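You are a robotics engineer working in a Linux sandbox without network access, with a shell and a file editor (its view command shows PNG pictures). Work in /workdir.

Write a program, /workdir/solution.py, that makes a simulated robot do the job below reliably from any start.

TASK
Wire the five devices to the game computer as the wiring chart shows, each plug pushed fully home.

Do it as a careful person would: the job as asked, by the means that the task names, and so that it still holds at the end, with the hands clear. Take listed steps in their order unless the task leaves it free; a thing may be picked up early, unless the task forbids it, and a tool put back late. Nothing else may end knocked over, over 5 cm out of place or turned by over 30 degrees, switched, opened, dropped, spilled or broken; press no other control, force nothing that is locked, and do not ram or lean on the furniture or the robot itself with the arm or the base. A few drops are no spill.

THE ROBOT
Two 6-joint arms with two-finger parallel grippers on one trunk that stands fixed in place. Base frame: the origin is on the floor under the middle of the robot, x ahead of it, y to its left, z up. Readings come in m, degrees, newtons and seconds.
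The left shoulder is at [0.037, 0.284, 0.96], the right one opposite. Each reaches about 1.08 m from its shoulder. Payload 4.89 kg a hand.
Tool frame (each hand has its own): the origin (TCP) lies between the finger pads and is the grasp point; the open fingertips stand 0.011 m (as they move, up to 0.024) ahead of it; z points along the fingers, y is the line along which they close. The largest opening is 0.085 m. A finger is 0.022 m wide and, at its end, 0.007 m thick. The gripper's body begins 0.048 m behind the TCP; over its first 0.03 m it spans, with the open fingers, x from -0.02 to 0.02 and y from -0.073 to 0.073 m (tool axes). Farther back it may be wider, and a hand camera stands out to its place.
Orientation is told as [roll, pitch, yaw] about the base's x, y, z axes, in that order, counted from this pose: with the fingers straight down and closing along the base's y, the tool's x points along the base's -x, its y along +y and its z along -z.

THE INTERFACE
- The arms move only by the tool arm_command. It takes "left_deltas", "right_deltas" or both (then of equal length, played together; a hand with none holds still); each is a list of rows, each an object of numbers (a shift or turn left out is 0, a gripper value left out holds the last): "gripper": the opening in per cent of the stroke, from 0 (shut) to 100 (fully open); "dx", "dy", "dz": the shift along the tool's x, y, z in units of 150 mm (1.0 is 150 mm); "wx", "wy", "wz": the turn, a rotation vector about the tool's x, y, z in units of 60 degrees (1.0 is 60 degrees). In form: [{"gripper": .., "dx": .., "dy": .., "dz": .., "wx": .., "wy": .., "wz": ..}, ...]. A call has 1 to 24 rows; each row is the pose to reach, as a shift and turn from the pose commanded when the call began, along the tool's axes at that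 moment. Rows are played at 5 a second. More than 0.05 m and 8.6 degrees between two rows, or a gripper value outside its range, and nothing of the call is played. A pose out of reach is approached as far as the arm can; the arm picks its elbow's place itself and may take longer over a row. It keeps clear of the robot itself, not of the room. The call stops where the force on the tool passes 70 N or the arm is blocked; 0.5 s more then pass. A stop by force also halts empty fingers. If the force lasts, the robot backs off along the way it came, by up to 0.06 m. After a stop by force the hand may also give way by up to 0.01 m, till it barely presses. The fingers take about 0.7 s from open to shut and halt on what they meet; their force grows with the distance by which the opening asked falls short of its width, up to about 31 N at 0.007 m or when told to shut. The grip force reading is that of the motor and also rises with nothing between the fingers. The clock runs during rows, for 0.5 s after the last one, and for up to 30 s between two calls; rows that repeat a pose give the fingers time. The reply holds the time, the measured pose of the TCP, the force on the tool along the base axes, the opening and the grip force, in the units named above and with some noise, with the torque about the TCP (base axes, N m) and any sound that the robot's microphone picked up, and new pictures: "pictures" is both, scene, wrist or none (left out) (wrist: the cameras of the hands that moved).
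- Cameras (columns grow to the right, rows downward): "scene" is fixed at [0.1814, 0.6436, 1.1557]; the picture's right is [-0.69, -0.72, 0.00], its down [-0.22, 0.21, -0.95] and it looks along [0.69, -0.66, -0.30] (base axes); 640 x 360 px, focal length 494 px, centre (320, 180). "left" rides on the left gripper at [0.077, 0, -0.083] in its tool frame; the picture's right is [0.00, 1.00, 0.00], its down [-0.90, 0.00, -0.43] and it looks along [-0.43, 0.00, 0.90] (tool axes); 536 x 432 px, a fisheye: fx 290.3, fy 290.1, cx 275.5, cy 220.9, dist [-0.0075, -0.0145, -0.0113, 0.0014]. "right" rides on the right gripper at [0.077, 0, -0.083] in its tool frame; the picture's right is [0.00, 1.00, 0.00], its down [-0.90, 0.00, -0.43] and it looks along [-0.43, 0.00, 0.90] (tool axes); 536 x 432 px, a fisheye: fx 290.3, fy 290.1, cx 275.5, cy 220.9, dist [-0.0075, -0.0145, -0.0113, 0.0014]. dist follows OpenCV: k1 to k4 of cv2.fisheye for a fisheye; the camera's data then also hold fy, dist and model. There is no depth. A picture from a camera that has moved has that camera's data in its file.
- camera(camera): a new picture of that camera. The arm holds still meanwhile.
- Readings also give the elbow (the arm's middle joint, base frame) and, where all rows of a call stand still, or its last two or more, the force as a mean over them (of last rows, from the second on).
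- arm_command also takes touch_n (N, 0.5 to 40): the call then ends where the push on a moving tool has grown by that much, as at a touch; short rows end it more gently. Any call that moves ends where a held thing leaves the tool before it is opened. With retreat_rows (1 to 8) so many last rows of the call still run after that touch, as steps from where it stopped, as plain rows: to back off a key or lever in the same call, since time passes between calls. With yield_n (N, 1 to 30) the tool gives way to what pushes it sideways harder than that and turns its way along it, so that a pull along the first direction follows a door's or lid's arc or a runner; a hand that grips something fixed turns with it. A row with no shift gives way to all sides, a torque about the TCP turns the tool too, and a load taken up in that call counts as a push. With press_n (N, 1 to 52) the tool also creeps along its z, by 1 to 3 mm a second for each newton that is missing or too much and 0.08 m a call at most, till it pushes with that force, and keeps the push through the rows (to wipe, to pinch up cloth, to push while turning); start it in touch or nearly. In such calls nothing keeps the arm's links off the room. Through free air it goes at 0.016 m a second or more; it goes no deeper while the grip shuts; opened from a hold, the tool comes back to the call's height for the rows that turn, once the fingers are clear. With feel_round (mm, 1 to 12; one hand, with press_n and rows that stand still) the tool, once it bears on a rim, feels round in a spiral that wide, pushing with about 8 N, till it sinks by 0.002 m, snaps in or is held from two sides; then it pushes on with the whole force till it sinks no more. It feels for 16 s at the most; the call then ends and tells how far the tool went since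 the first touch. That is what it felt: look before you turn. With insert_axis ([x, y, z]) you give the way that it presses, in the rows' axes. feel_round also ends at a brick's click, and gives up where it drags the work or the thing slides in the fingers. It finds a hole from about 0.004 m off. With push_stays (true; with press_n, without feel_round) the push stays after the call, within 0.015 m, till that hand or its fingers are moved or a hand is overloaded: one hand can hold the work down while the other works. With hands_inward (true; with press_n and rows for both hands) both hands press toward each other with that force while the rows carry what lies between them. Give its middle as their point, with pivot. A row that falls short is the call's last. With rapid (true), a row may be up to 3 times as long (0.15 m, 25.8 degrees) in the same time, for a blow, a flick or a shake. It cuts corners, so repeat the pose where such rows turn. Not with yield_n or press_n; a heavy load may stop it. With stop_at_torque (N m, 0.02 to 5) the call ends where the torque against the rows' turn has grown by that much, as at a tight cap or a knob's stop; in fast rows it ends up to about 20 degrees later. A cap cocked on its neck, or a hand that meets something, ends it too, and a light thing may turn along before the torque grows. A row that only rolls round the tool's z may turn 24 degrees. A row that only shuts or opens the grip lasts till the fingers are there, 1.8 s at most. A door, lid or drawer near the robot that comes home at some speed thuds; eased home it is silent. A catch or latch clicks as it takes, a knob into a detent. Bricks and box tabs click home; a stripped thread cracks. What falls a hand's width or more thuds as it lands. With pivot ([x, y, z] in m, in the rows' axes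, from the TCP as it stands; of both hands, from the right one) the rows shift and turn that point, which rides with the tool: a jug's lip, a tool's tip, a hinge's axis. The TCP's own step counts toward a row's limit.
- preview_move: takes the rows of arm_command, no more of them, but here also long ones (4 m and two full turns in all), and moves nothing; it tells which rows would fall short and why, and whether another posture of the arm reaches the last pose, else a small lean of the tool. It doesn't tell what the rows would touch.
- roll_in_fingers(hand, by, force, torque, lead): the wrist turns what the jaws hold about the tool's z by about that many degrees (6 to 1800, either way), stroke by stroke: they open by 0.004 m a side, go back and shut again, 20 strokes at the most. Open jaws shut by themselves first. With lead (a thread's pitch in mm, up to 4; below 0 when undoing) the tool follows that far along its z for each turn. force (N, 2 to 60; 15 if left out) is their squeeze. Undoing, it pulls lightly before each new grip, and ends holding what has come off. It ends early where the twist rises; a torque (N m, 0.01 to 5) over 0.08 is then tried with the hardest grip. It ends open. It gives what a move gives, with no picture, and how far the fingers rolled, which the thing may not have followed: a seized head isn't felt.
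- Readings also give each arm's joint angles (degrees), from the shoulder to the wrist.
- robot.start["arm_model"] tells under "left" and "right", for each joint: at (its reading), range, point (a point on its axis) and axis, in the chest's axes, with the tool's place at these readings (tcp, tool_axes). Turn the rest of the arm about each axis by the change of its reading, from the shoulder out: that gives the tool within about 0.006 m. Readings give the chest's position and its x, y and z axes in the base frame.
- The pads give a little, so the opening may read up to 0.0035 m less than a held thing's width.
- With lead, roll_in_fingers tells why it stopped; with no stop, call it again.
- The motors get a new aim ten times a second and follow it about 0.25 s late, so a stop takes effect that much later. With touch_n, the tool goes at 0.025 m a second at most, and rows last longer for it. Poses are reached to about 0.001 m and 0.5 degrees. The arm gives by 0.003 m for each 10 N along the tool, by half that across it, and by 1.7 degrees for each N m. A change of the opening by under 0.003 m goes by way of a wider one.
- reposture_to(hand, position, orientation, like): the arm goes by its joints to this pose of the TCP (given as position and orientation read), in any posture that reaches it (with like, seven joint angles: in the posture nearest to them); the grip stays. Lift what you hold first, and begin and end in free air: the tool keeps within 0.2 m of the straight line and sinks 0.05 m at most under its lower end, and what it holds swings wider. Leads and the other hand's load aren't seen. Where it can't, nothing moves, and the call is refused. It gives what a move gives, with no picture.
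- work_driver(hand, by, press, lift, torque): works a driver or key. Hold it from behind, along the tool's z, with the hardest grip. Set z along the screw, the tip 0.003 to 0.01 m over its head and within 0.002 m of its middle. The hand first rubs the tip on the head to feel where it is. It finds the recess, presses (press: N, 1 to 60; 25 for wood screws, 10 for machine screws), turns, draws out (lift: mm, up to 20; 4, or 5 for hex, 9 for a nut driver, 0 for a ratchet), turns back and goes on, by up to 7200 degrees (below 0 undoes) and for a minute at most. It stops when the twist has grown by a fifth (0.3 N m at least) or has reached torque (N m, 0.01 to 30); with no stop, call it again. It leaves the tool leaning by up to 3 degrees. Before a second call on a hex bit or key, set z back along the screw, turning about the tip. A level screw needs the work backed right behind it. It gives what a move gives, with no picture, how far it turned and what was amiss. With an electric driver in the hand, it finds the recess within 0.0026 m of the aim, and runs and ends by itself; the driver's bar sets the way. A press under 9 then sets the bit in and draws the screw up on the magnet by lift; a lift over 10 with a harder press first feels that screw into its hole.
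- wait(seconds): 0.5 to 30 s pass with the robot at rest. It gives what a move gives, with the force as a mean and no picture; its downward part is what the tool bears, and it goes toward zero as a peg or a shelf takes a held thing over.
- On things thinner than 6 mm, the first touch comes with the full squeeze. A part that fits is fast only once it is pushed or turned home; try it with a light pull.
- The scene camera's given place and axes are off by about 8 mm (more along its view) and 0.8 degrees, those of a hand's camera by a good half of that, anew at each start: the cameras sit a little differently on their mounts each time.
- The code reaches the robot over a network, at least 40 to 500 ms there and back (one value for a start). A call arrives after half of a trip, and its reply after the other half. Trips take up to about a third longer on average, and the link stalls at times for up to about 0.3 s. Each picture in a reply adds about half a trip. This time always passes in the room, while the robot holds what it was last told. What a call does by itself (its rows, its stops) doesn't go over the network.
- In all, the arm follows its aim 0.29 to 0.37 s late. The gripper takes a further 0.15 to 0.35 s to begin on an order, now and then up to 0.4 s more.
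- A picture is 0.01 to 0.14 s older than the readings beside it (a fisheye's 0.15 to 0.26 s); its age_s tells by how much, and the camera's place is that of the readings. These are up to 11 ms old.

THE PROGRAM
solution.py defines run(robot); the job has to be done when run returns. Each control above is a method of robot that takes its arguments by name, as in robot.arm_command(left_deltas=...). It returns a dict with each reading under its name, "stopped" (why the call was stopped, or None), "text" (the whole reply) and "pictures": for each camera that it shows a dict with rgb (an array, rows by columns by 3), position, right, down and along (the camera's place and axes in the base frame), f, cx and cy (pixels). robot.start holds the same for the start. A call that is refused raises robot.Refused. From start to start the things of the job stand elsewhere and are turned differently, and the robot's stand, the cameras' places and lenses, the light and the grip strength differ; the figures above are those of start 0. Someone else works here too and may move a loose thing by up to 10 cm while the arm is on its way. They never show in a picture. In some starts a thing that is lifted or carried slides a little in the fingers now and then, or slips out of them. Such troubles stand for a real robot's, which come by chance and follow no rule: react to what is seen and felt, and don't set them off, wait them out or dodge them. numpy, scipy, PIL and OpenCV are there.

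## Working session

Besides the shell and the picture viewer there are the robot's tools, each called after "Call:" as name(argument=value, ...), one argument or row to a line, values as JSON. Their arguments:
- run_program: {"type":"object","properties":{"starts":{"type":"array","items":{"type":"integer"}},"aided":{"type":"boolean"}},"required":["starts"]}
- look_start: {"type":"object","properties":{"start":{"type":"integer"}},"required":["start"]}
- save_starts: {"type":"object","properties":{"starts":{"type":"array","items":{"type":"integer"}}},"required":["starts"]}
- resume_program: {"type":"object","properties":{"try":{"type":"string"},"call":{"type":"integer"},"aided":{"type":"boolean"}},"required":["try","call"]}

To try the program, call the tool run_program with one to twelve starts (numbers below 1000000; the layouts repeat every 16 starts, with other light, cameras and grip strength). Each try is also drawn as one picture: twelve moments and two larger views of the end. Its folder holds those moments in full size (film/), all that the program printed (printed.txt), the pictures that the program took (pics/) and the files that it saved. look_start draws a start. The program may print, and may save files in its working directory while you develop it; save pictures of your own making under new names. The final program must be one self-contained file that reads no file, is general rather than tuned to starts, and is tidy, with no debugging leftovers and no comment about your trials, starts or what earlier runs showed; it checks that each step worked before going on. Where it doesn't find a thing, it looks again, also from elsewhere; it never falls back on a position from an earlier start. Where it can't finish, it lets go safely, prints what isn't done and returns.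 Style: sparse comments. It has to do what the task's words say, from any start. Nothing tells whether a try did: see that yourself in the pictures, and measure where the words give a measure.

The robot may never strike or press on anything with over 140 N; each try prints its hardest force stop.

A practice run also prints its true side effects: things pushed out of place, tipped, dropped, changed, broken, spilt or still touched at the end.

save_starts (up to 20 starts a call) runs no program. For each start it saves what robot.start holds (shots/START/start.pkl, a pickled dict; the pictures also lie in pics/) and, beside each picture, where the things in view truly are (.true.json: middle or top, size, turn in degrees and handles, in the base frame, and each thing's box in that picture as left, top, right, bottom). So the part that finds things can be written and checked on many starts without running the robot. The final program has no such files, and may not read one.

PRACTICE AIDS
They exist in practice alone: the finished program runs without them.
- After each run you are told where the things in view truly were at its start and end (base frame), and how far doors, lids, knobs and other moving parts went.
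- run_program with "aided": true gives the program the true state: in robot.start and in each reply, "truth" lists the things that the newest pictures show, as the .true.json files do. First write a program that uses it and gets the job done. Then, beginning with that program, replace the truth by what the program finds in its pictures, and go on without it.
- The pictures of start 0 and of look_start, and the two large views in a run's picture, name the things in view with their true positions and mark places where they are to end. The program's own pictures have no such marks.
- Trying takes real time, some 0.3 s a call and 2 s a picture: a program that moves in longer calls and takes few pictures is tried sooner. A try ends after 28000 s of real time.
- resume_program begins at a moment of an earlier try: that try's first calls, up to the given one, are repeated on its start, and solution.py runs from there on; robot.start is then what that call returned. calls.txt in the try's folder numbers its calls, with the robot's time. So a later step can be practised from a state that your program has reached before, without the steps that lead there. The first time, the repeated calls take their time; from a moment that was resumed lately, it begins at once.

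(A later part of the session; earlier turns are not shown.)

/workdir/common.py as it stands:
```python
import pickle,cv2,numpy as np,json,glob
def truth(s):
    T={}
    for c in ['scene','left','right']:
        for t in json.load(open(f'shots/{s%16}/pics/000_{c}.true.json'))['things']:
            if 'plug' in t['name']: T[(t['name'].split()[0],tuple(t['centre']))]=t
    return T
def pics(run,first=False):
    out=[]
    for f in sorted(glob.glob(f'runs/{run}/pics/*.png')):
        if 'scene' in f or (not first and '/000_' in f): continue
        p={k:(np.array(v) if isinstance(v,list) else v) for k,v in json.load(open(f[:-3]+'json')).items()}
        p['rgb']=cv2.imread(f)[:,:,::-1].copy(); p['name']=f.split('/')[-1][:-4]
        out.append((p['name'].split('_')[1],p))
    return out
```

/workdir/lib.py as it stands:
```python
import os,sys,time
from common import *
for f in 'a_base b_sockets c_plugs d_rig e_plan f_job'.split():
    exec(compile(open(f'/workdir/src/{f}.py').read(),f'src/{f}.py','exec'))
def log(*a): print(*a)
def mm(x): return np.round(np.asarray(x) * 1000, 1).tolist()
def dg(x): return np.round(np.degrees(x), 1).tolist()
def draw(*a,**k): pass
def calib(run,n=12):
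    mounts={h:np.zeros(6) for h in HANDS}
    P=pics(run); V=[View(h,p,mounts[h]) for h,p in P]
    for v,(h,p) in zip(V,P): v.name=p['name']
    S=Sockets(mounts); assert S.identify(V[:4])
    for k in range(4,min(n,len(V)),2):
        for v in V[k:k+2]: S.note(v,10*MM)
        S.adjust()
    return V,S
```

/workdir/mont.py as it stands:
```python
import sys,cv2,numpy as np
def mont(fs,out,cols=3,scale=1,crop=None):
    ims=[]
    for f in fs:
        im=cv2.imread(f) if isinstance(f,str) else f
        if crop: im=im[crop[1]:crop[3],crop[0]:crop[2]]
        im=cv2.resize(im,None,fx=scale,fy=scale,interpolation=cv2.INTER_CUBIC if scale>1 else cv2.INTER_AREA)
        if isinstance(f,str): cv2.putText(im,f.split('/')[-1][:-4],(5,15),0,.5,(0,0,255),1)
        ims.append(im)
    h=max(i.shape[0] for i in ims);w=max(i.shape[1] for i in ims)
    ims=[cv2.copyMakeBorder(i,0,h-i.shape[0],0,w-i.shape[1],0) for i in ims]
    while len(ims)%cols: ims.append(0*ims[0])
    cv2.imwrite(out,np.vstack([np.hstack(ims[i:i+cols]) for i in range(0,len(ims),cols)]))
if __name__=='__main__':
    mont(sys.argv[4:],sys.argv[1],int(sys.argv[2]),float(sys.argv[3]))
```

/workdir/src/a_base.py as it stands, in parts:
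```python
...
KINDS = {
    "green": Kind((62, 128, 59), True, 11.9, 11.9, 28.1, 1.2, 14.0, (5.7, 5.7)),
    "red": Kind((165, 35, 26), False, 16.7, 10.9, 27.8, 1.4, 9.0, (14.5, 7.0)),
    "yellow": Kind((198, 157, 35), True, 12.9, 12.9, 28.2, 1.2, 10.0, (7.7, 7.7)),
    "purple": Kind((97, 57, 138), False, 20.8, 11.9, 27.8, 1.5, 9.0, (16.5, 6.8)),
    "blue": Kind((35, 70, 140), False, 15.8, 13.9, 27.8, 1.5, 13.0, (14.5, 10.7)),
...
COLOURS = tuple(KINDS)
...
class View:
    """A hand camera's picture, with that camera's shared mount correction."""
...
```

View /workdir/runs/007_start20/film.png

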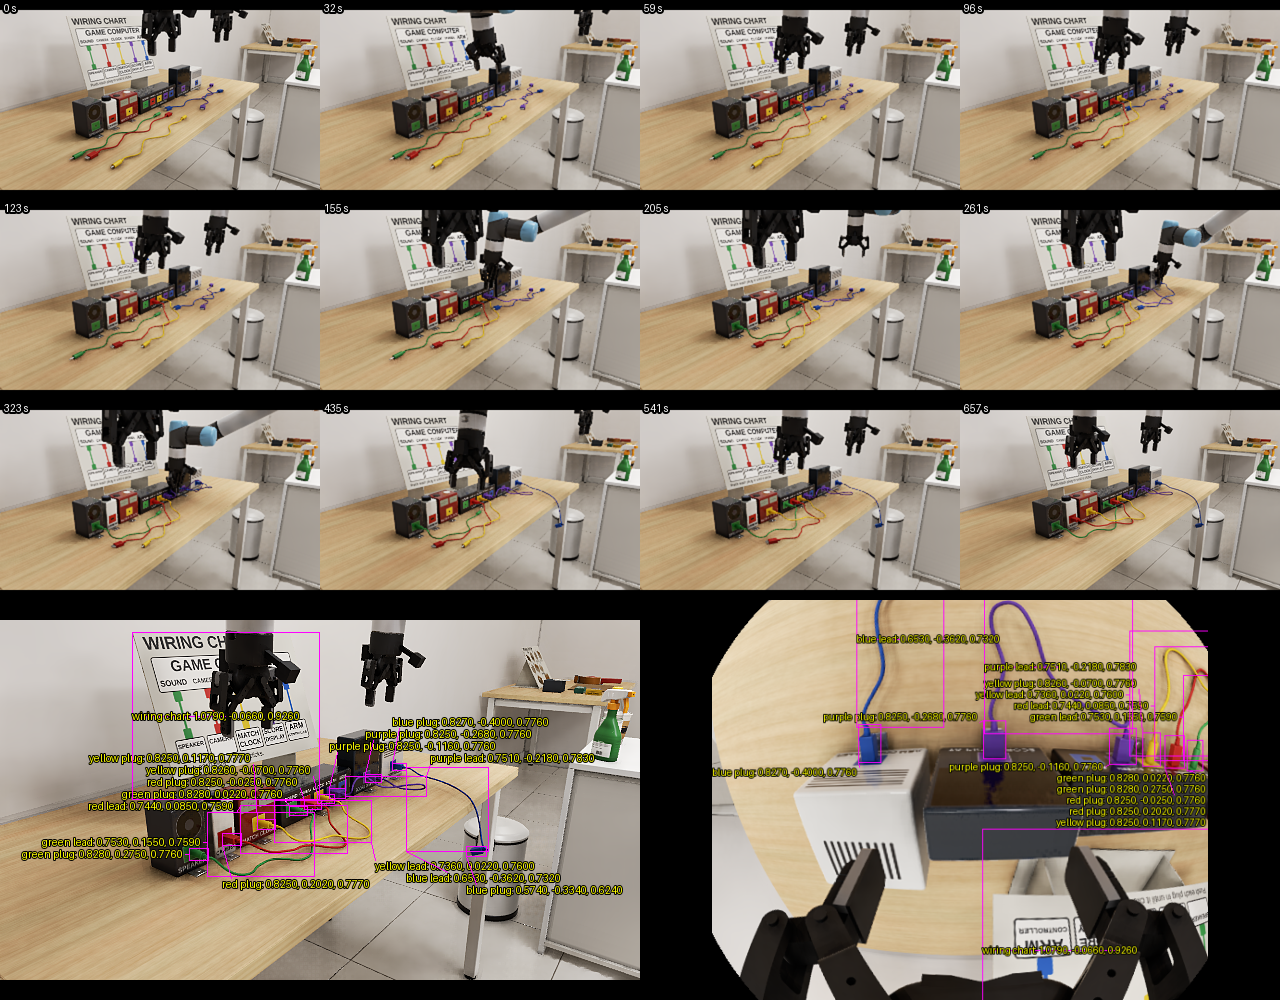

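```bash
cd /workdir && ls runs/007_start20/d*.png | wc -l; python3 mont.py v/a.png 8 0.45 runs/007_start20/d*.png; grep press_n runs/007_start20/out.txt | sed -e "s/'insert_axis': \[[^]]*\]//" -e 's/stopped in row 10 (\w* hand): //' -e 's/; the commanded pose is now the measured one//' | cut -c1-330
```

```text
38
   call 52.9 left 10 err [13.8, -0.1, 1.9] [0.2, 3.8, 0.1] F [-1.5, -0.7, 1.3] w 16.9 {'press_n': 20, , 'feel_round': 3} it sank and bears again, or is held from two sides ['the left tool went since the first touch: [0.0078, -0.0005, 0.0017]', 'heard: snap']
   call 88.8 left 10 err [18.3, 0.1, 0.6] [-0.1, 5.7, -0.6] F [-0.8, -0.7, 1.5] w 12.8 {'press_n': 20, , 'feel_round': 3} it sank and bears again, or is held from two sides ['the left tool went since the first touch: [0.0095, 0.0003, 0.0008]', 'heard: snap']
   call 152.3 right 10 err [14.3, 0.7, 1.3] [-1.1, 3.5, -0.4] F [-3.2, -1.1, 1.2] w 21.1 {'press_n': 20, , 'feel_round': 3} it sank and bears again, or is held from two sides ['the right tool went since the first touch: [0.0076, 0.0002, 0.0013]', 'heard: snap']
   call 187.9 left 10 err [22.8, 0.6, 0.7] [-0.1, 5.0, -0.1] F [-1.1, 0.0, 0.6] w 12.4 {'press_n': 20, , 'feel_round': 3} it sank and bears again, or is held from two sides ['the left tool went since the first touch: [0.0119, 0.0001, 0.0001]', 'heard: snap']
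   call 225.1 right 10 err [13.7, -0.0, 1.9] [0.2, 3.0, -0.1] F [-1.8, 0.0, 2.8] w 20.8 {'press_n': 20, , 'feel_round': 3} it sank and bears again, or is held from two sides ['the right tool went since the first touch: [0.0073, 0.0002, 0.0013]', 'heard: snap']
   call 261.2 right 10 err [18.5, 0.2, 1.1] [-0.5, 2.9, -0.4] F [-1.9, -0.5, 0.7] w 16.1 {'press_n': 20, , 'feel_round': 3} it sank and bears again, or is held from two sides ['the right tool went since the first touch: [0.007, 0.0001, 0.0012]', 'heard: snap']
   call 306.6 right 10 err [17.9, 3.3, 3.3] [-0.4, 6.7, -1.9] F [-4.1, 0.2, 3.3] w 15.9 {'press_n': 20, , 'feel_round': 3} it sank and bears again, or is held from two sides ['the right tool went since the first touch: [0.0142, 0.0027, 0.0033]']
   call 309.5 right 10 err [3.1, 0.1, -1.4] [-0.2, 1.6, 0.1] F [-32.2, -4.2, 3.8] w 15.9 {'press_n': 35, }  
   call 323.0 right 10 err [18.6, 2.5, 1.6] [-0.1, 7.6, -0.8] F [-6.4, -1.8, 1.8] w 15.9 {'press_n': 20, , 'feel_round': 5} it sank and bears again, or is held from two sides ['the right tool went since the first touch: [0.0063, 0.0023, 0.0018]']
   call 325.9 right 10 err [3.3, 0.5, -0.4] [-0.1, 1.5, -0.0] F [-33.2, -2.6, 5.6] w 15.9 {'press_n': 35, }  
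   call 340.0 right 10 err [20.3, 2.5, 2.1] [-0.1, 8.9, -0.6] F [-5.7, -0.5, 2.6] w 15.9 {'press_n': 20, , 'feel_round': 8} it sank and bears again, or is held from two sides ['the right tool went since the first touch: [0.0059, 0.0027, 0.0023]']
   call 342.9 right 10 err [3.0, 0.6, -0.9] [-0.2, 1.7, -0.1] F [-34.2, -3.1, 5.6] w 15.9 {'press_n': 35, }  
   call 456.6 left 10 err [16.2, 0.5, 1.3] [0.2, 3.3, 0.1] F [-2.0, 0.1, -0.4] w 12.8 {'press_n': 20, , 'feel_round': 3} it sank and bears again, or is held from two sides ['the left tool went since the first touch: [0.0075, -0.0001, 0.001]', 'heard: snap']
   call 499.8 left 10 err [25.3, -0.3, -1.1] [1.6, 7.6, 0.4] F [-1.5, 0.1, -1.4] w 12.2 {'press_n': 20, , 'feel_round': 3} it sank and bears again, or is held from two sides ['the left tool went since the first touch: [0.0127, -0.0004, -0.0008]', 'heard: snap']
   call 636.8 left 10 err [14.1, 0.1, 2.0] [-0.4, 4.3, -0.1] F [-2.1, -0.8, 2.6] w 16.7 {'press_n': 20, , 'feel_round': 3} it sank and bears again, or is held from two sides ['the left tool went since the first touch: [0.0085, -0.0003, 0.0019]', 'heard: snap']
```

View /workdir/v/a.png

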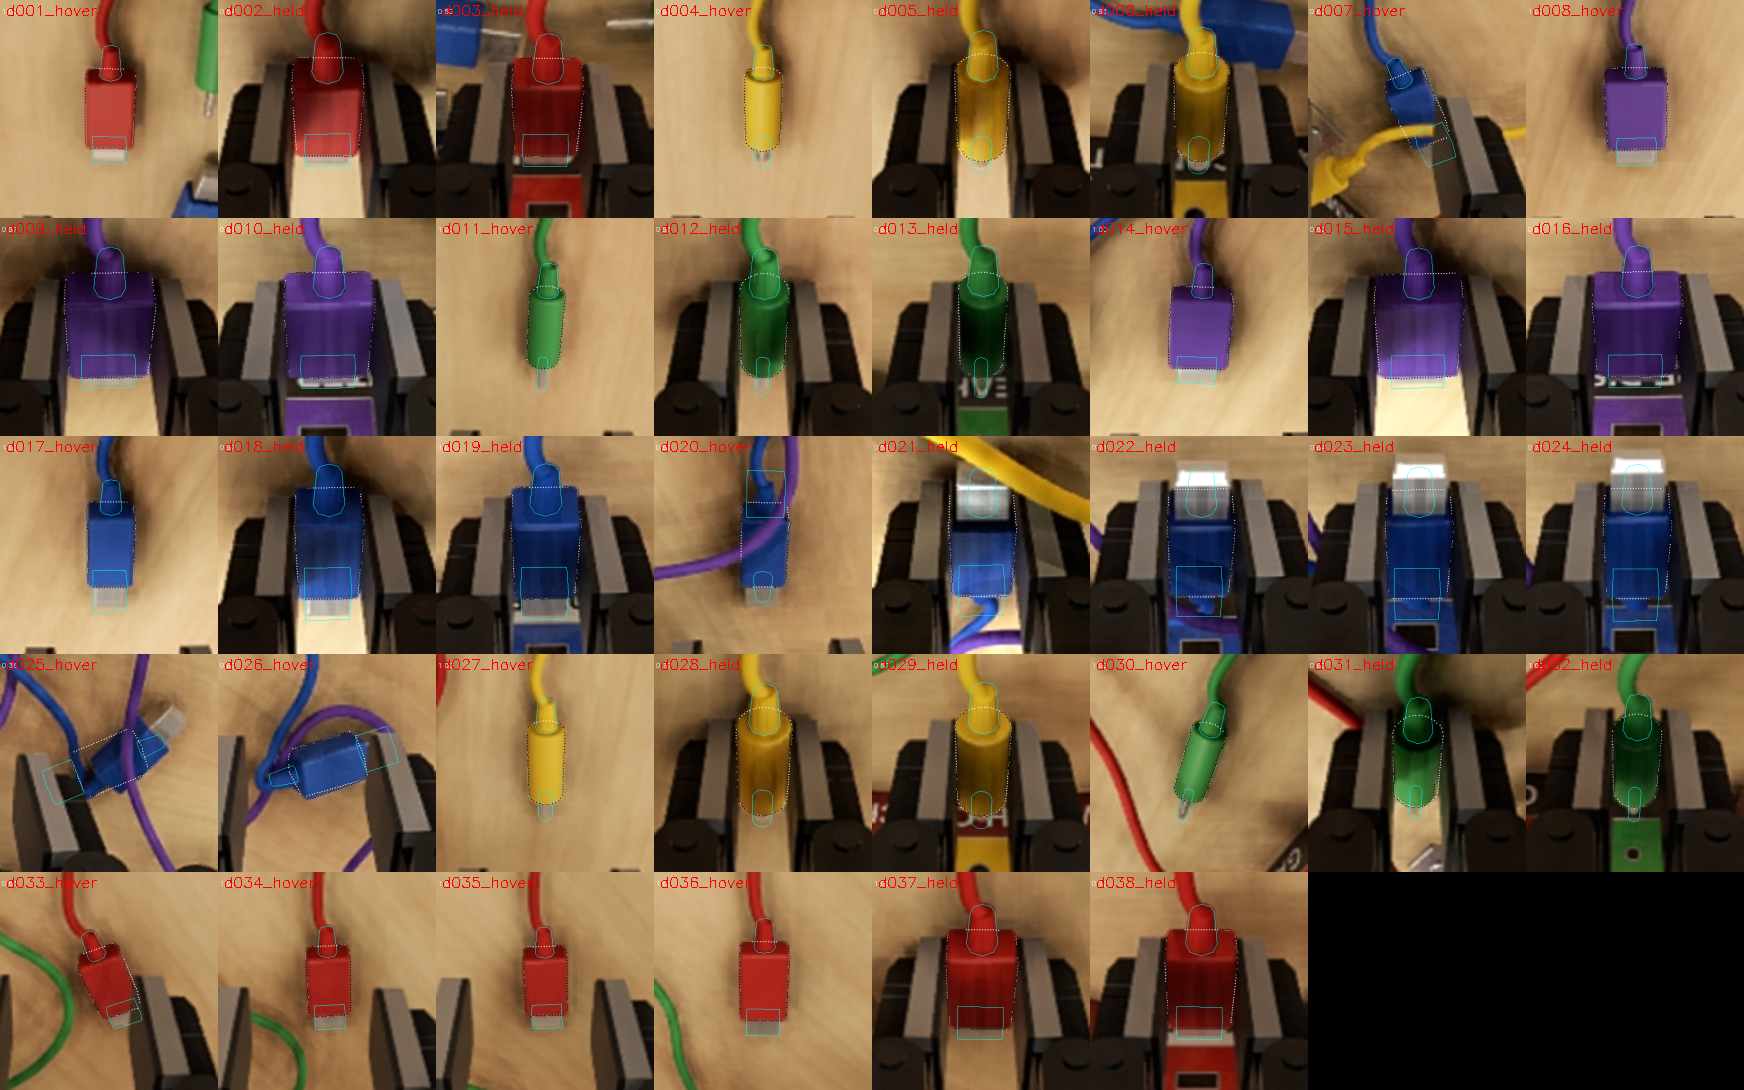

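```bash
cd /workdir && grep -v '^   call' runs/007_start20/out.txt | grep -B5 'STEP .* None' | cut -c1-420; ls runs/007_start20/pics | grep png | tr '\n' ' '
```

```text
  option -12.9 0.5 blue [64.7, -30.2] [0.0, -3.0, 53.8] right None  cord tow
  option -11.3 0.0 blue [124.3, -343.4] [0.0, -12.0, -102.0] right None   tow
  option 1.3 0.0 purple [161.6, -93.4] [-0.0, -12.0, 107.8] right ('purple', 'computer') fit  
  option 2.0 0.0 green [60.2, 455.1] [-0.0, -12.0, 93.7] left ('green', 'device') fit  
  option 2.3 0.0 red [107.1, 347.2] [-0.0, -12.0, 76.7] left ('red', 'device') fit  
STEP blue None right
--
  option -8.5 4.7 blue [91.1, -204.8] [0.0, -3.0, 18.7] right None  cord tow
  option -8.4 4.5 blue [86.0, -123.0] [-0.0, -12.0, -22.4] right ('blue', 'computer')   
  option 2.9 0.0 yellow [172.1, 292.8] [0.0, -12.0, 96.2] left ('yellow', 'device') fit  
  option 3.4 3.0 green [57.8, 89.3] [-0.0, -25.0, -65.6] left ('green', 'computer') fit  
  option 5.4 2.9 red [107.3, 342.8] [0.0, -12.0, 78.2] left ('red', 'device') fit  
STEP blue None right
--
  option -13.1 0.9 blue [151.6, -214.9] [0.0, -3.0, 41.4] right None  cord tow
  option -7.1 6.0 blue [122.1, -180.4] [0.0, -12.0, 129.6] right ('blue', 'computer')   
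  option 2.9 0.0 yellow [172.2, 293.2] [0.0, -12.0, 96.3] left ('yellow', 'device') fit  
  option 3.3 2.9 green [56.8, 87.1] [0.0, -18.0, -65.7] left ('green', 'computer') fit  
  option 6.0 3.6 red [107.5, 343.0] [0.0, -12.0, 78.5] left ('red', 'device') fit  
STEP blue None right
--
tip [3.7, -0.7, 0.4]
tip [-17.8, 0.5, -6.7] True
loose {'red': [([109.7, 341.1], 75.6, 0.91, '')], 'blue': []}
  option 5.4 0.5 red [120.3, 298.4] [0.0, -3.0, 53.1] left None  cord tow
  option 6.2 3.8 red [111.5, 334.1] [-0.0, -12.0, 75.6] left ('red', 'device') fit  
STEP red None left
hover [109.4, 342.4, 5.1] 75.6 pitch -0.6 0.83 grasp 0.5 [117.5, 304.4, 24.8] [0.0, -3.0, 57.5] 20.0 False
put down 0.9 [147.2, 274.5, 25.6]
loose {'red': [([125.9, 308.3], 56.8, 0.89, '')], 'blue': []}
  option 5.3 0.4 red [144.3, 274.0] [0.0, -3.0, 53.8] left None  cord tow
  option 5.5 0.0 red [129.9, 302.2] [0.0, -12.0, 56.8] left ('red', 'device') fit  
STEP red None left
hover [126.1, 309.0, 5.6] 57.3 pitch -1.0 1.00 grasp 0.5 [146.3, 273.3, 24.8] [-0.0, -3.0, 53.1] 20.0 False
put down 0.9 [176.5, 243.5, 25.5]
loose {'red': [([153.7, 276.9], 52.5, 0.9, '')], 'blue': []}
  option 5.4 0.5 red [176.6, 242.2] [0.0, -3.0, 49.4] left None  cord tow
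  option 5.7 0.0 red [158.1, 271.1] [0.0, -12.0, 52.5] left ('red', 'device') fit  
STEP red None left
000_left.png 000_right.png 000_scene.png 001_left.png 001_right.png 002_left.png 002_right.png 004_left.png 004_right.png 005_left.png 005_right.png 007_left.png 007_right.png 008_left.png 008_right.png 010_left.png 010_right.png 013_left.png 018_left.png 019_left.png 026_left.png 026_right.png 030_left.png 035_left.png 036_left.png 043_left.png 043_right.png 047_right.png 057_left.png 057_right.png 061_right.png 066_right.png 067_right.png 074_left.png 074_right.png 077_left.png 081_left.png 082_left.png 089_left.png 089_right.png 092_right.png 096_right.png 097_right.png 103_left.png 103_right.png 106_right.png 111_right.png 112_right.png 118_left.png 118_right.png 121_right.png 127_right.png 128_right.png 133_right.png 138_right.png 143_right.png 148_left.png 148_right.png 151_right.png 159_left.png 159_right.png 162_right.png 171_left.png 171_right.png 172_left.png 172_right.png 173_left.png 173_right.png 176_left.png 180_left.png 181_left.png 187_left.png 187_right.png 188_left.png 188_right.png 189_left.png 189_right.png 191_left.png 196_left.png 197_left.png 202_left.png 202_right.png 203_left.png 203_right.png 205_left.png 205_right.png 207_left.png 215_left.png 215_right.png 217_left.png 217_right.png 218_left.png 218_right.png 220_left.png 229_left.png 229_right.png 230_left.png 230_right.png 231_left.png 231_right.png 233_left.png 242_left.png 242_right.png 243_left.png 243_right.png 244_left.png 244_right.png 246_left.png 250_left.png 251_left.png 257_left.png 257_right.png 258_left.png 258_right.png 259_left.png 259_right.png 260_left.png 260_right.png 261_left.png 261_right.png 
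```

```bash
cd /workdir && P=runs/007_start20/pics; python3 mont.py v/a.png 3 1.0 $P/043_right.png $P/057_right.png $P/103_right.png $P/118_right.png $P/148_right.png $P/159_right.png $P/171_right.png $P/202_left.png $P/261_left.png
```

```text
(no output)
```

View /workdir/v/a.png

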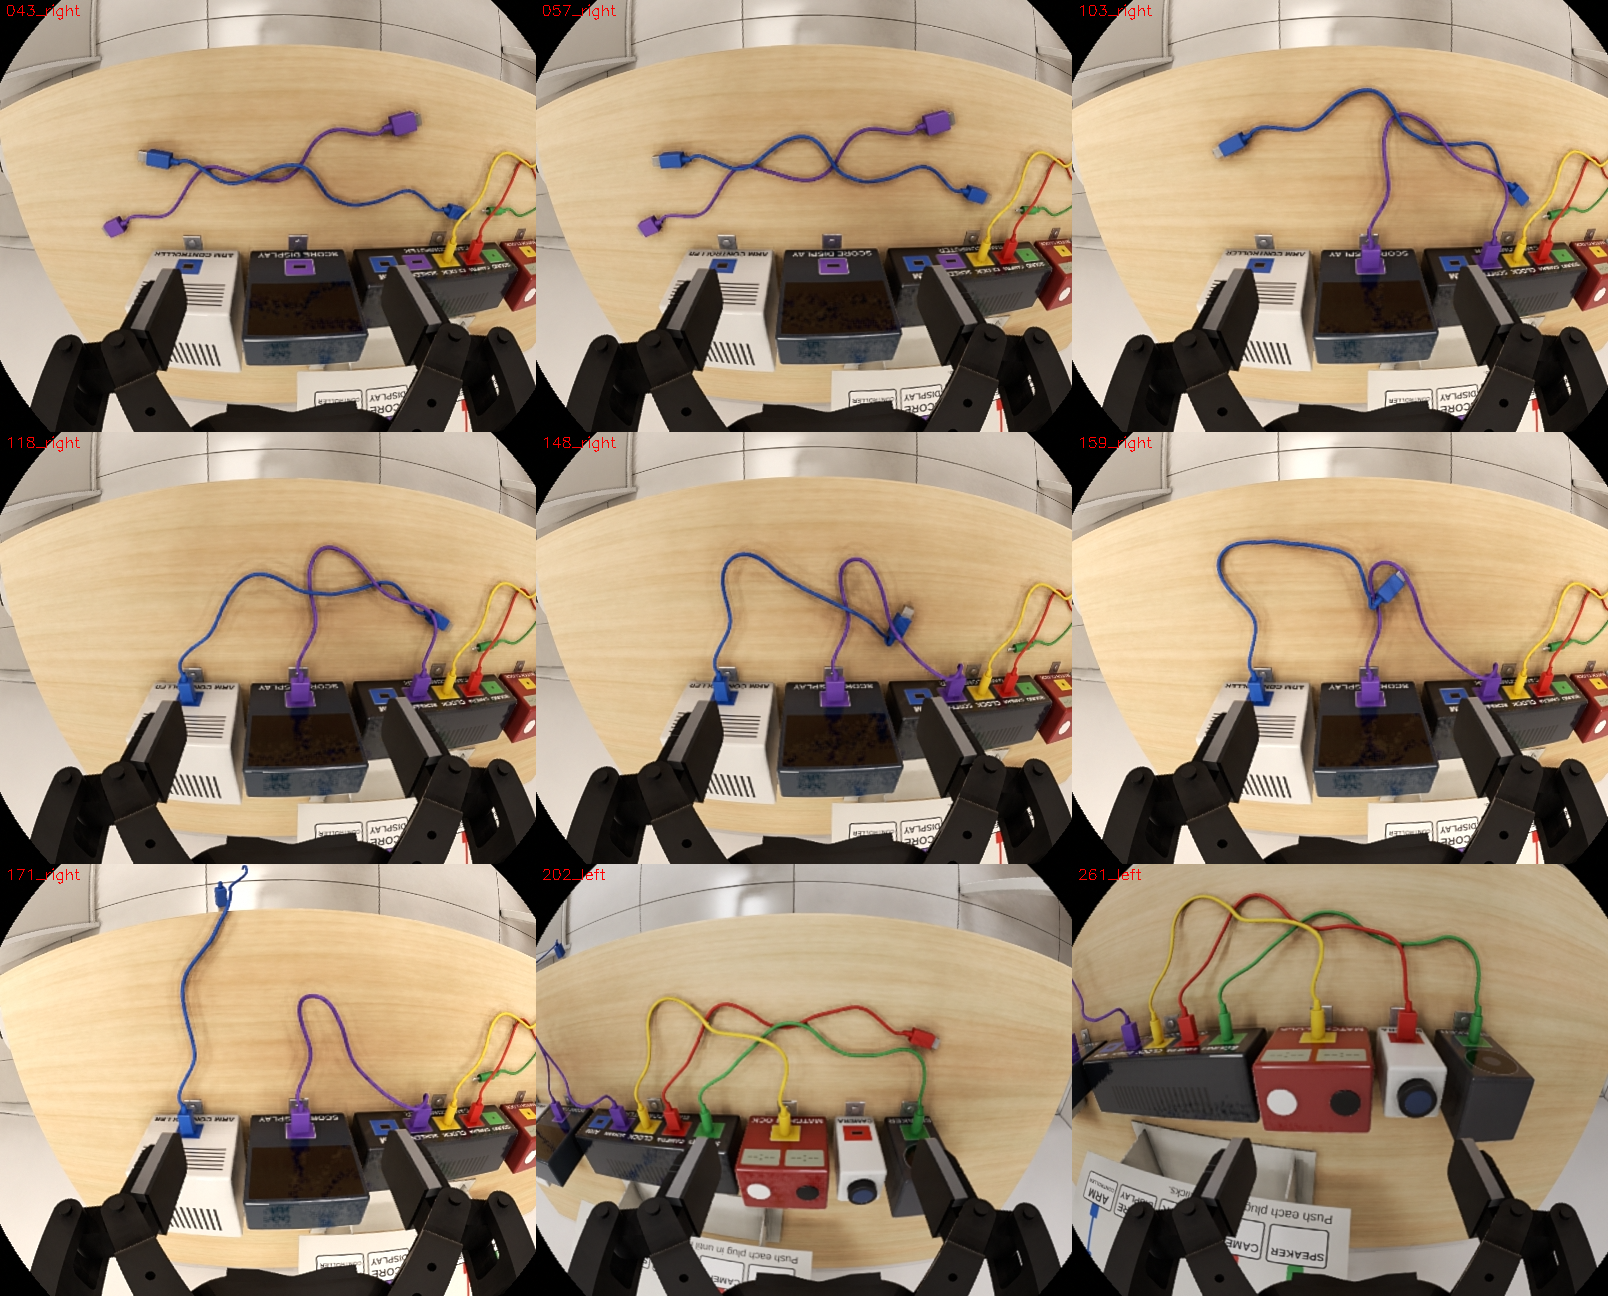

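```bash
cd /workdir && grep -v '^   call' runs/007_start16/out.txt | grep -B6 'STEP blue None' | cut -c1-720; grep press_n runs/007_start16/out.txt | sed -e "s/'insert_axis': \[[^]]*\]//" -e 's/stopped in row 10 (\w* hand): //' -e 's/; the commanded pose is now the measured one//' -e 's/it sank and bears again, or is held from two sides/sank/' | cut -c1-330;  ls runs/007_start16/pics | grep png | tr '\n' ' '
```

```text
loose {'green': [([36.7, 92.2], -97.0, 0.87, ''), ([11.7, 463.6], 91.7, 0.83, '')], 'red': [([105.0, 67.3], -90.8, 0.85, ''), ([85.7, 438.5], 88.4, 0.85, '')], 'yellow': [([190.7, 350.4], 93.5, 0.93, ''), ([164.2, -20.9], -86.1, 0.94, '')], 'purple': [([77.5, -55.2], 97.5, 0.89, ''), ([24.7, -423.9], -75.7, 0.78, '')], 'blue': [([121.4, -60.5], 92.7, 0.85, 'side'), ([103.8, -430.8], -82.4, 0.76, '')]}
  option -13.4 0.6 blue [118.1, -100.0] [0.0, -3.0, 71.0] right None  cord tow
  option -12.3 0.0 blue [104.7, -423.6] [0.0, -12.0, -82.4] right None   tow
  option -11.1 2.2 purple [60.3, -292.8] [0.0, -3.0, -55.4] right None  cord tow
  option -10.9 2.5 green [56.9, 229.0] [0.0, -28.0, -57.5] left None  cord tow
  option -10.4 3.0 blue [121.0, -67.7] [-0.0, -12.0, 92.7] right ('blue', 'computer')   
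STEP blue None right
--
loose {'green': [([36.9, 92.4], -93.6, 0.9, ''), ([12.1, 463.8], 91.9, 0.83, '')], 'red': [([105.1, 67.5], -90.7, 0.84, ''), ([86.0, 438.7], 87.3, 0.85, '')], 'yellow': [([190.9, 350.7], 93.8, 0.93, ''), ([164.4, -20.7], -85.9, 0.94, '')], 'purple': [([77.3, -55.4], 97.8, 0.9, ''), ([24.4, -424.4], -75.5, 0.77, '')], 'blue': [([138.0, -84.4], 79.2, 0.87, ''), ([102.1, -449.2], -89.3, 0.76, 'side')]}
  option -13.3 0.7 blue [101.7, -414.3] [0.0, -3.0, 83.4] right None  cord tow
  option -11.0 2.1 purple [62.1, -290.0] [0.0, -3.0, -57.2] right None  cord tow
  option -10.9 2.4 green [54.1, 224.4] [0.0, -28.0, -54.6] left None  cord tow
  option -9.1 0.0 blue [139.4, -91.5] [0.0, -12.0, 79.2] right None   tow
  option -9.0 3.0 blue [102.2, -442.0] [0.0, -12.0, -89.3] right ('blue', 'device')   
STEP blue None right
--
loose {'green': [([-0.8, 480.4], 54.3, 0.87, ''), ([108.2, 138.8], -94.9, 0.68, '')], 'red': [([84.0, 371.1], 80.7, 0.9, '')], 'yellow': [([187.6, 296.4], 99.2, 0.9, '')], 'purple': [([111.6, -348.2], -73.6, 0.87, '')], 'blue': [([138.4, -81.1], 78.4, 0.88, ''), ([154.8, -446.8], -98.1, 0.78, 'side')]}
  option -13.2 0.8 blue [149.6, -409.3] [0.0, -3.0, 69.7] right None  cord tow
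  option -9.2 0.0 blue [139.8, -88.2] [0.0, -12.0, 78.4] right None   tow
  option -8.7 3.0 blue [153.7, -439.7] [-0.0, -12.0, -98.1] right ('blue', 'device')   
  option 1.5 0.0 green [3.4, 474.5] [0.0, -12.0, 54.3] left ('green', 'device') fit  
  option 2.4 0.0 purple [113.6, -341.2] [-0.0, -12.0, -73.6] right ('purple', 'device') fit  
STEP blue None right
   call 224.7 right 10 err [15.5, 0.7, 0.8] [-0.5, 3.7, 0.2] F [-2.0, -0.1, 1.1] w 20.9 {'press_n': 20, , 'feel_round': 3} sank ['the right tool went since the first touch: [0.0076, 0.0004, 0.001]', 'heard: snap']
   call 271.6 left 10 err [15.5, 0.4, 1.0] [-0.5, 4.0, -0.1] F [-3.1, -0.8, 0.6] w 17.1 {'press_n': 20, , 'feel_round': 3} sank ['the left tool went since the first touch: [0.0076, 0.0003, 0.0015]', 'heard: snap']
   call 313.4 right 10 err [15.3, 0.3, 1.3] [-0.2, 3.9, 0.1] F [-2.0, -0.7, 0.2] w 13.0 {'press_n': 20, , 'feel_round': 3} sank ['the right tool went since the first touch: [0.0078, 0.0, 0.0012]', 'heard: snap']
   call 389.1 right 10 err [19.1, 0.5, 0.7] [-0.2, 3.9, -0.1] F [-2.2, 0.0, -0.7] w 16.1 {'press_n': 20, , 'feel_round': 3} sank ['the right tool went since the first touch: [0.0077, 0.0002, 0.0015]', 'heard: snap']
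   call 426.9 left 10 err [17.4, 0.0, 0.7] [0.1, 1.8, 0.2] F [-1.5, 0.2, 0.0] w 12.6 {'press_n': 20, , 'feel_round': 3} sank ['the left tool went since the first touch: [0.0056, 0.0, 0.0006]']
   call 430.1 left 10 err [8.8, 0.1, -1.5] [0.1, 1.8, 0.1] F [-34.5, 1.4, 4.5] w 12.6 {'press_n': 35, }  ['heard: snap']
   call 474.2 right 10 err [15.6, -0.0, 0.9] [0.2, 3.4, 0.0] F [-2.2, 0.2, 1.2] w 21.2 {'press_n': 20, , 'feel_round': 3} sank ['the right tool went since the first touch: [0.0072, -0.0002, 0.0009]', 'heard: snap']
   call 514.1 right 10 err [19.7, -0.1, 0.6] [0.3, 3.3, 0.1] F [-2.4, -0.2, -0.2] w 16.2 {'press_n': 20, , 'feel_round': 3} sank ['the right tool went since the first touch: [0.0101, -0.0001, 0.0011]', 'heard: snap']
   call 639.8 left 10 err [16.4, -0.4, 0.5] [0.6, 4.1, 0.1] F [-2.2, 0.3, 1.0] w 17.2 {'press_n': 20, , 'feel_round': 3} sank ['the left tool went since the first touch: [0.0078, -0.0001, 0.0014]', 'heard: snap']
   call 681.0 left 10 err [17.6, 0.2, 0.4] [-0.0, 4.1, -0.3] F [-1.1, 0.5, 0.0] w 12.7 {'press_n': 20, , 'feel_round': 3} sank ['the left tool went since the first touch: [0.0083, 0.0002, 0.0002]', 'heard: snap']
000_left.png 000_right.png 000_scene.png 001_left.png 001_right.png 002_left.png 002_right.png 004_left.png 004_right.png 005_left.png 005_right.png 007_left.png 007_right.png 008_left.png 008_right.png 010_left.png 010_right.png 013_right.png 017_left.png 017_right.png 020_right.png 031_left.png 031_right.png 035_right.png 045_left.png 045_right.png 049_right.png 059_left.png 059_right.png 062_left.png 072_left.png 072_right.png 075_right.png 079_right.png 080_right.png 086_left.png 086_right.png 089_left.png 094_left.png 095_left.png 102_left.png 102_right.png 105_right.png 109_right.png 110_right.png 116_left.png 116_right.png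 119_right.png 127_left.png 127_right.png 130_right.png 135_right.png 136_right.png 141_left.png 141_right.png 144_left.png 148_left.png 149_left.png 158_left.png 158_right.png 161_right.png 165_right.png 166_right.png 172_left.png 172_right.png 174_right.png 179_right.png 180_right.png 185_left.png 185_right.png 188_left.png 192_left.png 193_left.png 199_left.png 199_right.png 200_left.png 200_right.png 201_left.png 201_right.png 203_left.png 213_left.png 213_right.png 214_left.png 214_right.png 215_left.png 215_right.png 218_left.png 222_left.png 223_left.png 228_left.png 228_right.png 230_left.png 230_right.png 232_left.png 236_left.png 237_left.png 243_left.png 243_right.png 244_left.png 244_right.png 245_left.png 245_right.png 246_left.png 246_right.png 247_left.png 247_right.png 
```

```bash
cd /workdir && P=runs/007_start16/pics; python3 mont.py v/a.png 3 1.0 $P/072_left.png $P/102_left.png $P/158_left.png $P/188_left.png $P/192_left.png $P/193_left.png $P/199_left.png $P/213_left.png $P/243_left.png
```

```text
(no output)
```

View /workdir/v/a.png

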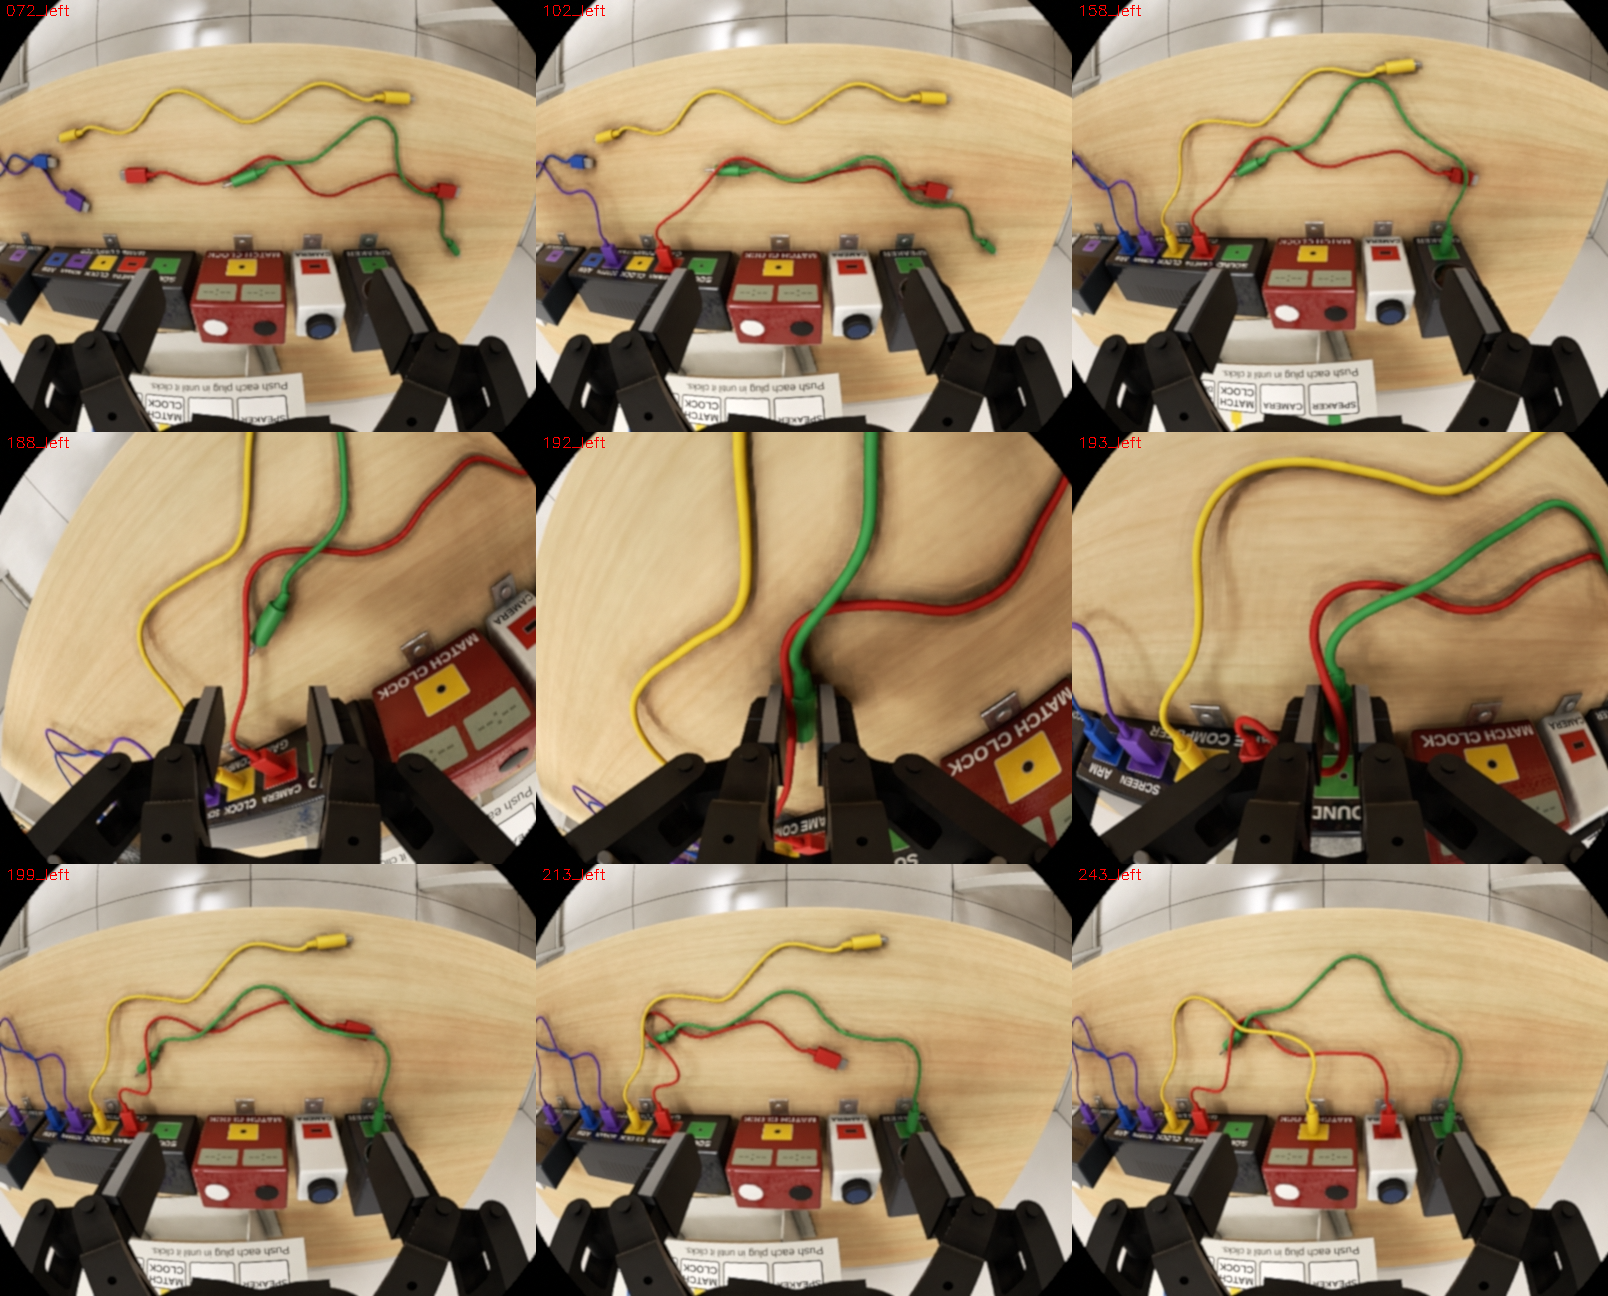

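```bash
cd /workdir && for r in 16 20; do ls -l --time-style=full-iso runs/007_start$r/d001* runs/007_start$r/d020* runs/007_start$r/out.txt runs/007_start$r/pics/001_left.png runs/007_start$r/film.png | awk '{print $7,$9}'; done; nproc; sed -n 1,200p runs/007_start20/out.txt | grep -A40 'STEP purple' | head -60 | cut -c1-150
```

```text
18:06:03.243632868 runs/007_start16/d001_hover.png
18:17:59.119600719 runs/007_start16/d020_hover.png
00:00:00.000000000 runs/007_start16/film.png
18:25:01.679581742 runs/007_start16/out.txt
00:00:00.000000000 runs/007_start16/pics/001_left.png
18:05:20.835634773 runs/007_start20/d001_hover.png
18:13:14.471613502 runs/007_start20/d020_hover.png
00:00:00.000000000 runs/007_start20/film.png
18:30:38.703566607 runs/007_start20/out.txt
00:00:00.000000000 runs/007_start20/pics/001_left.png
2
STEP purple ('purple', 'computer') right
   call 131.2 right 16 err [0.7, 0.1, 0.2] [-0.2, -0.1, 0.1] F [-0.7, -0.3, 1.2] w 85.1 {}  
   call 131.2 left 16 err [0.6, -0.6, -1.5] [-0.1, -0.1, -0.0] F [-0.5, -0.1, 0.5] w 85.3 {}  
   call 133.3 right 6 err [1.6, 0.5, 0.5] [0.1, -0.2, 0.2] F [-0.4, 0.6, 0.2] w 34.1 {}  
hover [163.6, -87.6, 6.4] 110.0 pitch 0.2 1.00 grasp 0.0 [161.1, -94.4, 26.1] [0.0, -12.0, 110.0] 34.1 True
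   call 135.4 right 4 err [0.2, 0.4, 0.3] [0.1, -0.2, -0.2] F [0.1, -0.4, -0.7] w 34.1 {}  
   call 137.2 right 3 err [-0.3, 0.8, 0.4] [0.1, -0.2, -0.2] F [0.4, 0.8, 0.6] w 34.1 {'touch_n': 14}  
   call 138.9 right 1 err [-0.7, 0.8, 0.8] [0.1, -0.1, 0.3] F [-0.3, 0.3, 3.2] w 21.1 {}  
held [-2.1, -0.7, 21.1] moved [0.1, -0.7, -0.1] [0.3, 0.7, -0.1] fringe -0.59 score 0.97
   call 145.2 right 24 err [-0.1, -0.1, -0.9] [0.2, 0.1, 0.1] F [-0.3, -0.5, -1.4] w 21.1 {}  
held [-2.8, 0.1, 21.3] moved [0.8, 0.8, -0.0] [-0.3, -0.7, 0.1] fringe -0.60 score 0.99
   call 147.1 right 4 err [0.2, 0.1, -0.9] [0.3, -0.1, 0.2] F [0.9, -0.9, -0.8] w 21.1 {}  
tip [3.7, 0.2, -0.9]
   call 152.3 right 10 err [14.3, 0.7, 1.3] [-1.1, 3.5, -0.4] F [-3.2, -1.1, 1.2] w 21.1 {'press_n': 20, 'insert_axis': [-0.9785593836231082, 0.000500
tip [-9.0, 0.1, -0.7] True
   call 153.9 right 1 err [0.0, 0.0, 0.0] [-0.0, -0.1, -0.0] F [-0.5, -0.3, -0.3] w 30.8 {}  
   call 155.4 right 3 err [0.8, -0.2, -0.9] [0.0, 0.0, 0.0] F [0.5, -0.8, 0.8] w 30.8 {}  
   call 158.9 left 13 err [0.9, -2.9, 1.2] [-0.3, 0.1, 0.1] F [0.4, -0.4, -0.1] w 85.3 {}  
   call 158.9 right 13 err [-0.7, -0.7, 2.2] [-0.1, 0.1, -0.3] F [-0.7, 0.4, 0.2] w 85.2 {}  
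loose {'green': [([56.6, 89.6], -88.9, 0.97, ''), ([60.5, 462.3], 92.8, 0.9, '')], 'red': [([105.2, 354.4], 76.7, 0.88, '')], 'yellow': [([173.0, 302.
  option 2.0 0.0 green [60.1, 455.0] [0.0, -12.0, 92.8] left ('green', 'device') fit  
  option 2.1 0.0 purple [79.8, -344.8] [0.0, -12.0, -64.6] right ('purple', 'device') fit  
  option 2.3 0.0 red [106.8, 347.4] [0.0, -12.0, 76.7] left ('red', 'device') fit  
  option 2.5 0.0 blue [126.6, -371.3] [0.0, -12.0, -90.3] right ('blue', 'device') fit  
  option 2.9 0.0 yellow [172.3, 295.1] [0.0, -12.0, 95.7] left ('yellow', 'device') fit  
STEP green ('green', 'device') left
   call 166.7 left 14 err [0.7, -0.4, -1.7] [-0.2, -0.1, 0.1] F [-0.1, 0.1, 0.3] w 85.3 {}  
   call 166.7 right 14 err [0.1, 1.3, 2.0] [0.0, 0.0, -0.0] F [0.2, 0.6, -0.4] w 85.2 {}  
   call 168.9 left 6 err [1.0, -0.1, -1.9] [0.1, -0.3, 0.0] F [-0.6, -0.5, 1.1] w 29.4 {}  
hover [60.9, 463.7, 5.8] 90.4 pitch 0.2 1.00 grasp 0.0 [60.8, 456.4, 26.1] [0.0, -12.0, 90.4] 24.9 True
   call 171.0 left 4 err [0.1, -0.4, -1.1] [-0.2, 0.2, -0.3] F [0.1, 0.7, -0.3] w 24.6 {}  
   call 172.7 left 2 err [0.9, -0.8, 0.6] [0.1, -0.2, -0.3] F [-1.5, 1.2, 4.0] w 24.6 {'touch_n': 14}  
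   call 174.4 left 1 err [0.7, -1.0, 0.9] [0.1, -0.1, -0.2] F [-0.9, 0.1, 5.0] w 12.4 {}  
held [-3.8, 0.3, 22.1] moved [0.3, 0.3, 0.1] [-0.0, -1.1, -0.1] fringe -0.22 score 0.95
   call 180.1 left 21 err [-0.8, 0.6, -0.1] [-0.0, -0.2, 0.1] F [-0.1, 0.5, 0.2] w 12.4 {}  
held [-3.7, 0.1, 22.3] moved [-0.0, -0.2, -0.3] [-0.0, -2.3, -0.1] fringe -0.28 score 0.69
   call 182.1 left 4 err [-0.2, 0.4, 1.1] [-0.1, -0.1, -0.1] F [0.3, 0.3, -0.2] w 12.4 {}  
tip [4.2, 0.4, 1.2]
   call 187.9 left 10 err [22.8, 0.6, 0.7] [-0.1, 5.0, -0.1] F [-1.1, 0.0, 0.6] w 12.4 {'press_n': 20, 'insert_axis': [-0.988893638531433, -0.00313124
tip [-16.7, 0.6, -2.1] True
   call 189.9 left 1 err [-0.1, 0.0, 0.0] [0.0, -0.1, -0.0] F [0.1, -0.2, -0.8] w 21.9 {}  
--
STEP purple ('purple', 'device') right
   call 205.1 right 10 err [1.5, 0.6, 0.8] [0.0, -0.1, 0.3] F [0.4, -0.4, -0.2] w 85.2 {}  
   call 205.1 left 10 err [-1.5, -0.1, -2.8] [-0.1, -0.1, -0.1] F [-0.5, 0.0, 0.8] w 84.6 {}  
   call 207.2 right 6 err [0.6, 1.5, 0.2] [-0.0, -0.0, 0.2] F [-0.7, 0.5, 0.2] w 34.3 {}  
hover [77.2, -351.1, 6.2] -68.8 pitch -0.0 1.00 grasp 0.0 [79.8, -344.4, 26.1] [0.0, -12.0, -68.8] 34.2 True
   call 209.5 right 4 err [-0.2, -0.1, 0.2] [0.1, 0.0, -0.2] F [-1.4, -0.1, 0.5] w 34.3 {}  
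   call 211.3 right 3 err [-0.7, 1.1, 0.7] [0.0, 0.0, -0.2] F [0.0, 0.8, -0.1] w 34.3 {'touch_n': 14}  
   call 213.1 right 1 err [-0.5, 1.0, 0.7] [0.1, 0.0, -0.1] F [0.3, -0.7, 0.2] w 20.8 {}  
held [-4.6, 0.6, 22.0] moved [0.5, 0.6, 0.0] [-0.1, -0.6, 0.2] fringe -0.56 score 0.82
   call 218.2 right 18 err [-0.1, -0.1, 0.3] [-0.1, 0.1, 0.1] F [-1.2, 0.2, 0.4] w 20.8 {}  
held [-4.3, 0.0, 21.7] moved [-0.3, -0.6, 0.3] [0.1, -0.6, -0.7] fringe -0.53 score 0.99
   call 220.3 right 4 err [0.3, -0.5, -0.3] [-0.0, -0.3, -0.1] F [0.7, -0.3, 0.3] w 20.8 {}  
tip [3.6, -0.6, -0.1]
   call 225.1 right 10 err [13.7, -0.0, 1.9] [0.2, 3.0, -0.1] F [-1.8, 0.0, 2.8] w 20.8 {'press_n': 20, 'insert_axis': [-0.9820049351405007, -0.007091
tip [-8.7, -0.1, 0.2] True
   call 226.6 right 1 err [0.0, 0.0, -0.1] [0.0, 0.0, 0.0] F [-0.4, 0.0, 0.2] w 30.8 {}  
   call 228.1 right 3 err [1.1, 0.7, -0.3] [0.0, -0.1, 0.0] F [1.2, -0.4, 0.1] w 30.8 {}  
   call 231.7 left 13 err [-1.6, -1.1, -1.2] [0.1, 0.0, 0.1] F [0.0, 0.5, 0.0] w 84.6 {}  
```

```bash
cd /workdir && cat > t11.py <<'E'
from lib import *
from mont import mont
pal=np.array([KINDS[c].rgb for c in COLOURS]+[(255,255,255),(0,0,0)],np.uint8)
def load(run,name):
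    f=f'runs/{run}/pics/{name}'
    p={k:(np.array(v) if isinstance(v,list) else v) for k,v in json.load(open(f+'.json')).items()}
    p['rgb']=cv2.imread(f+'.png')[:,:,::-1].copy()
    return View(name.split('_')[1],p,np.zeros(6))
if __name__=='__main__':
    ims=[]
    for a in sys.argv[1:]:
        v=load(*a.split('/'))
        ims.append(pal[v.labels][:300,:,::-1].copy())
    mont(ims,'v/a.png',2,1.6)
E
python3 t11.py 007_start16/158_left 007_start16/158_right 007_start16/243_left 007_start16/188_left 007_start20/118_right 007_start20/202_left
```

```text
(no output)
```

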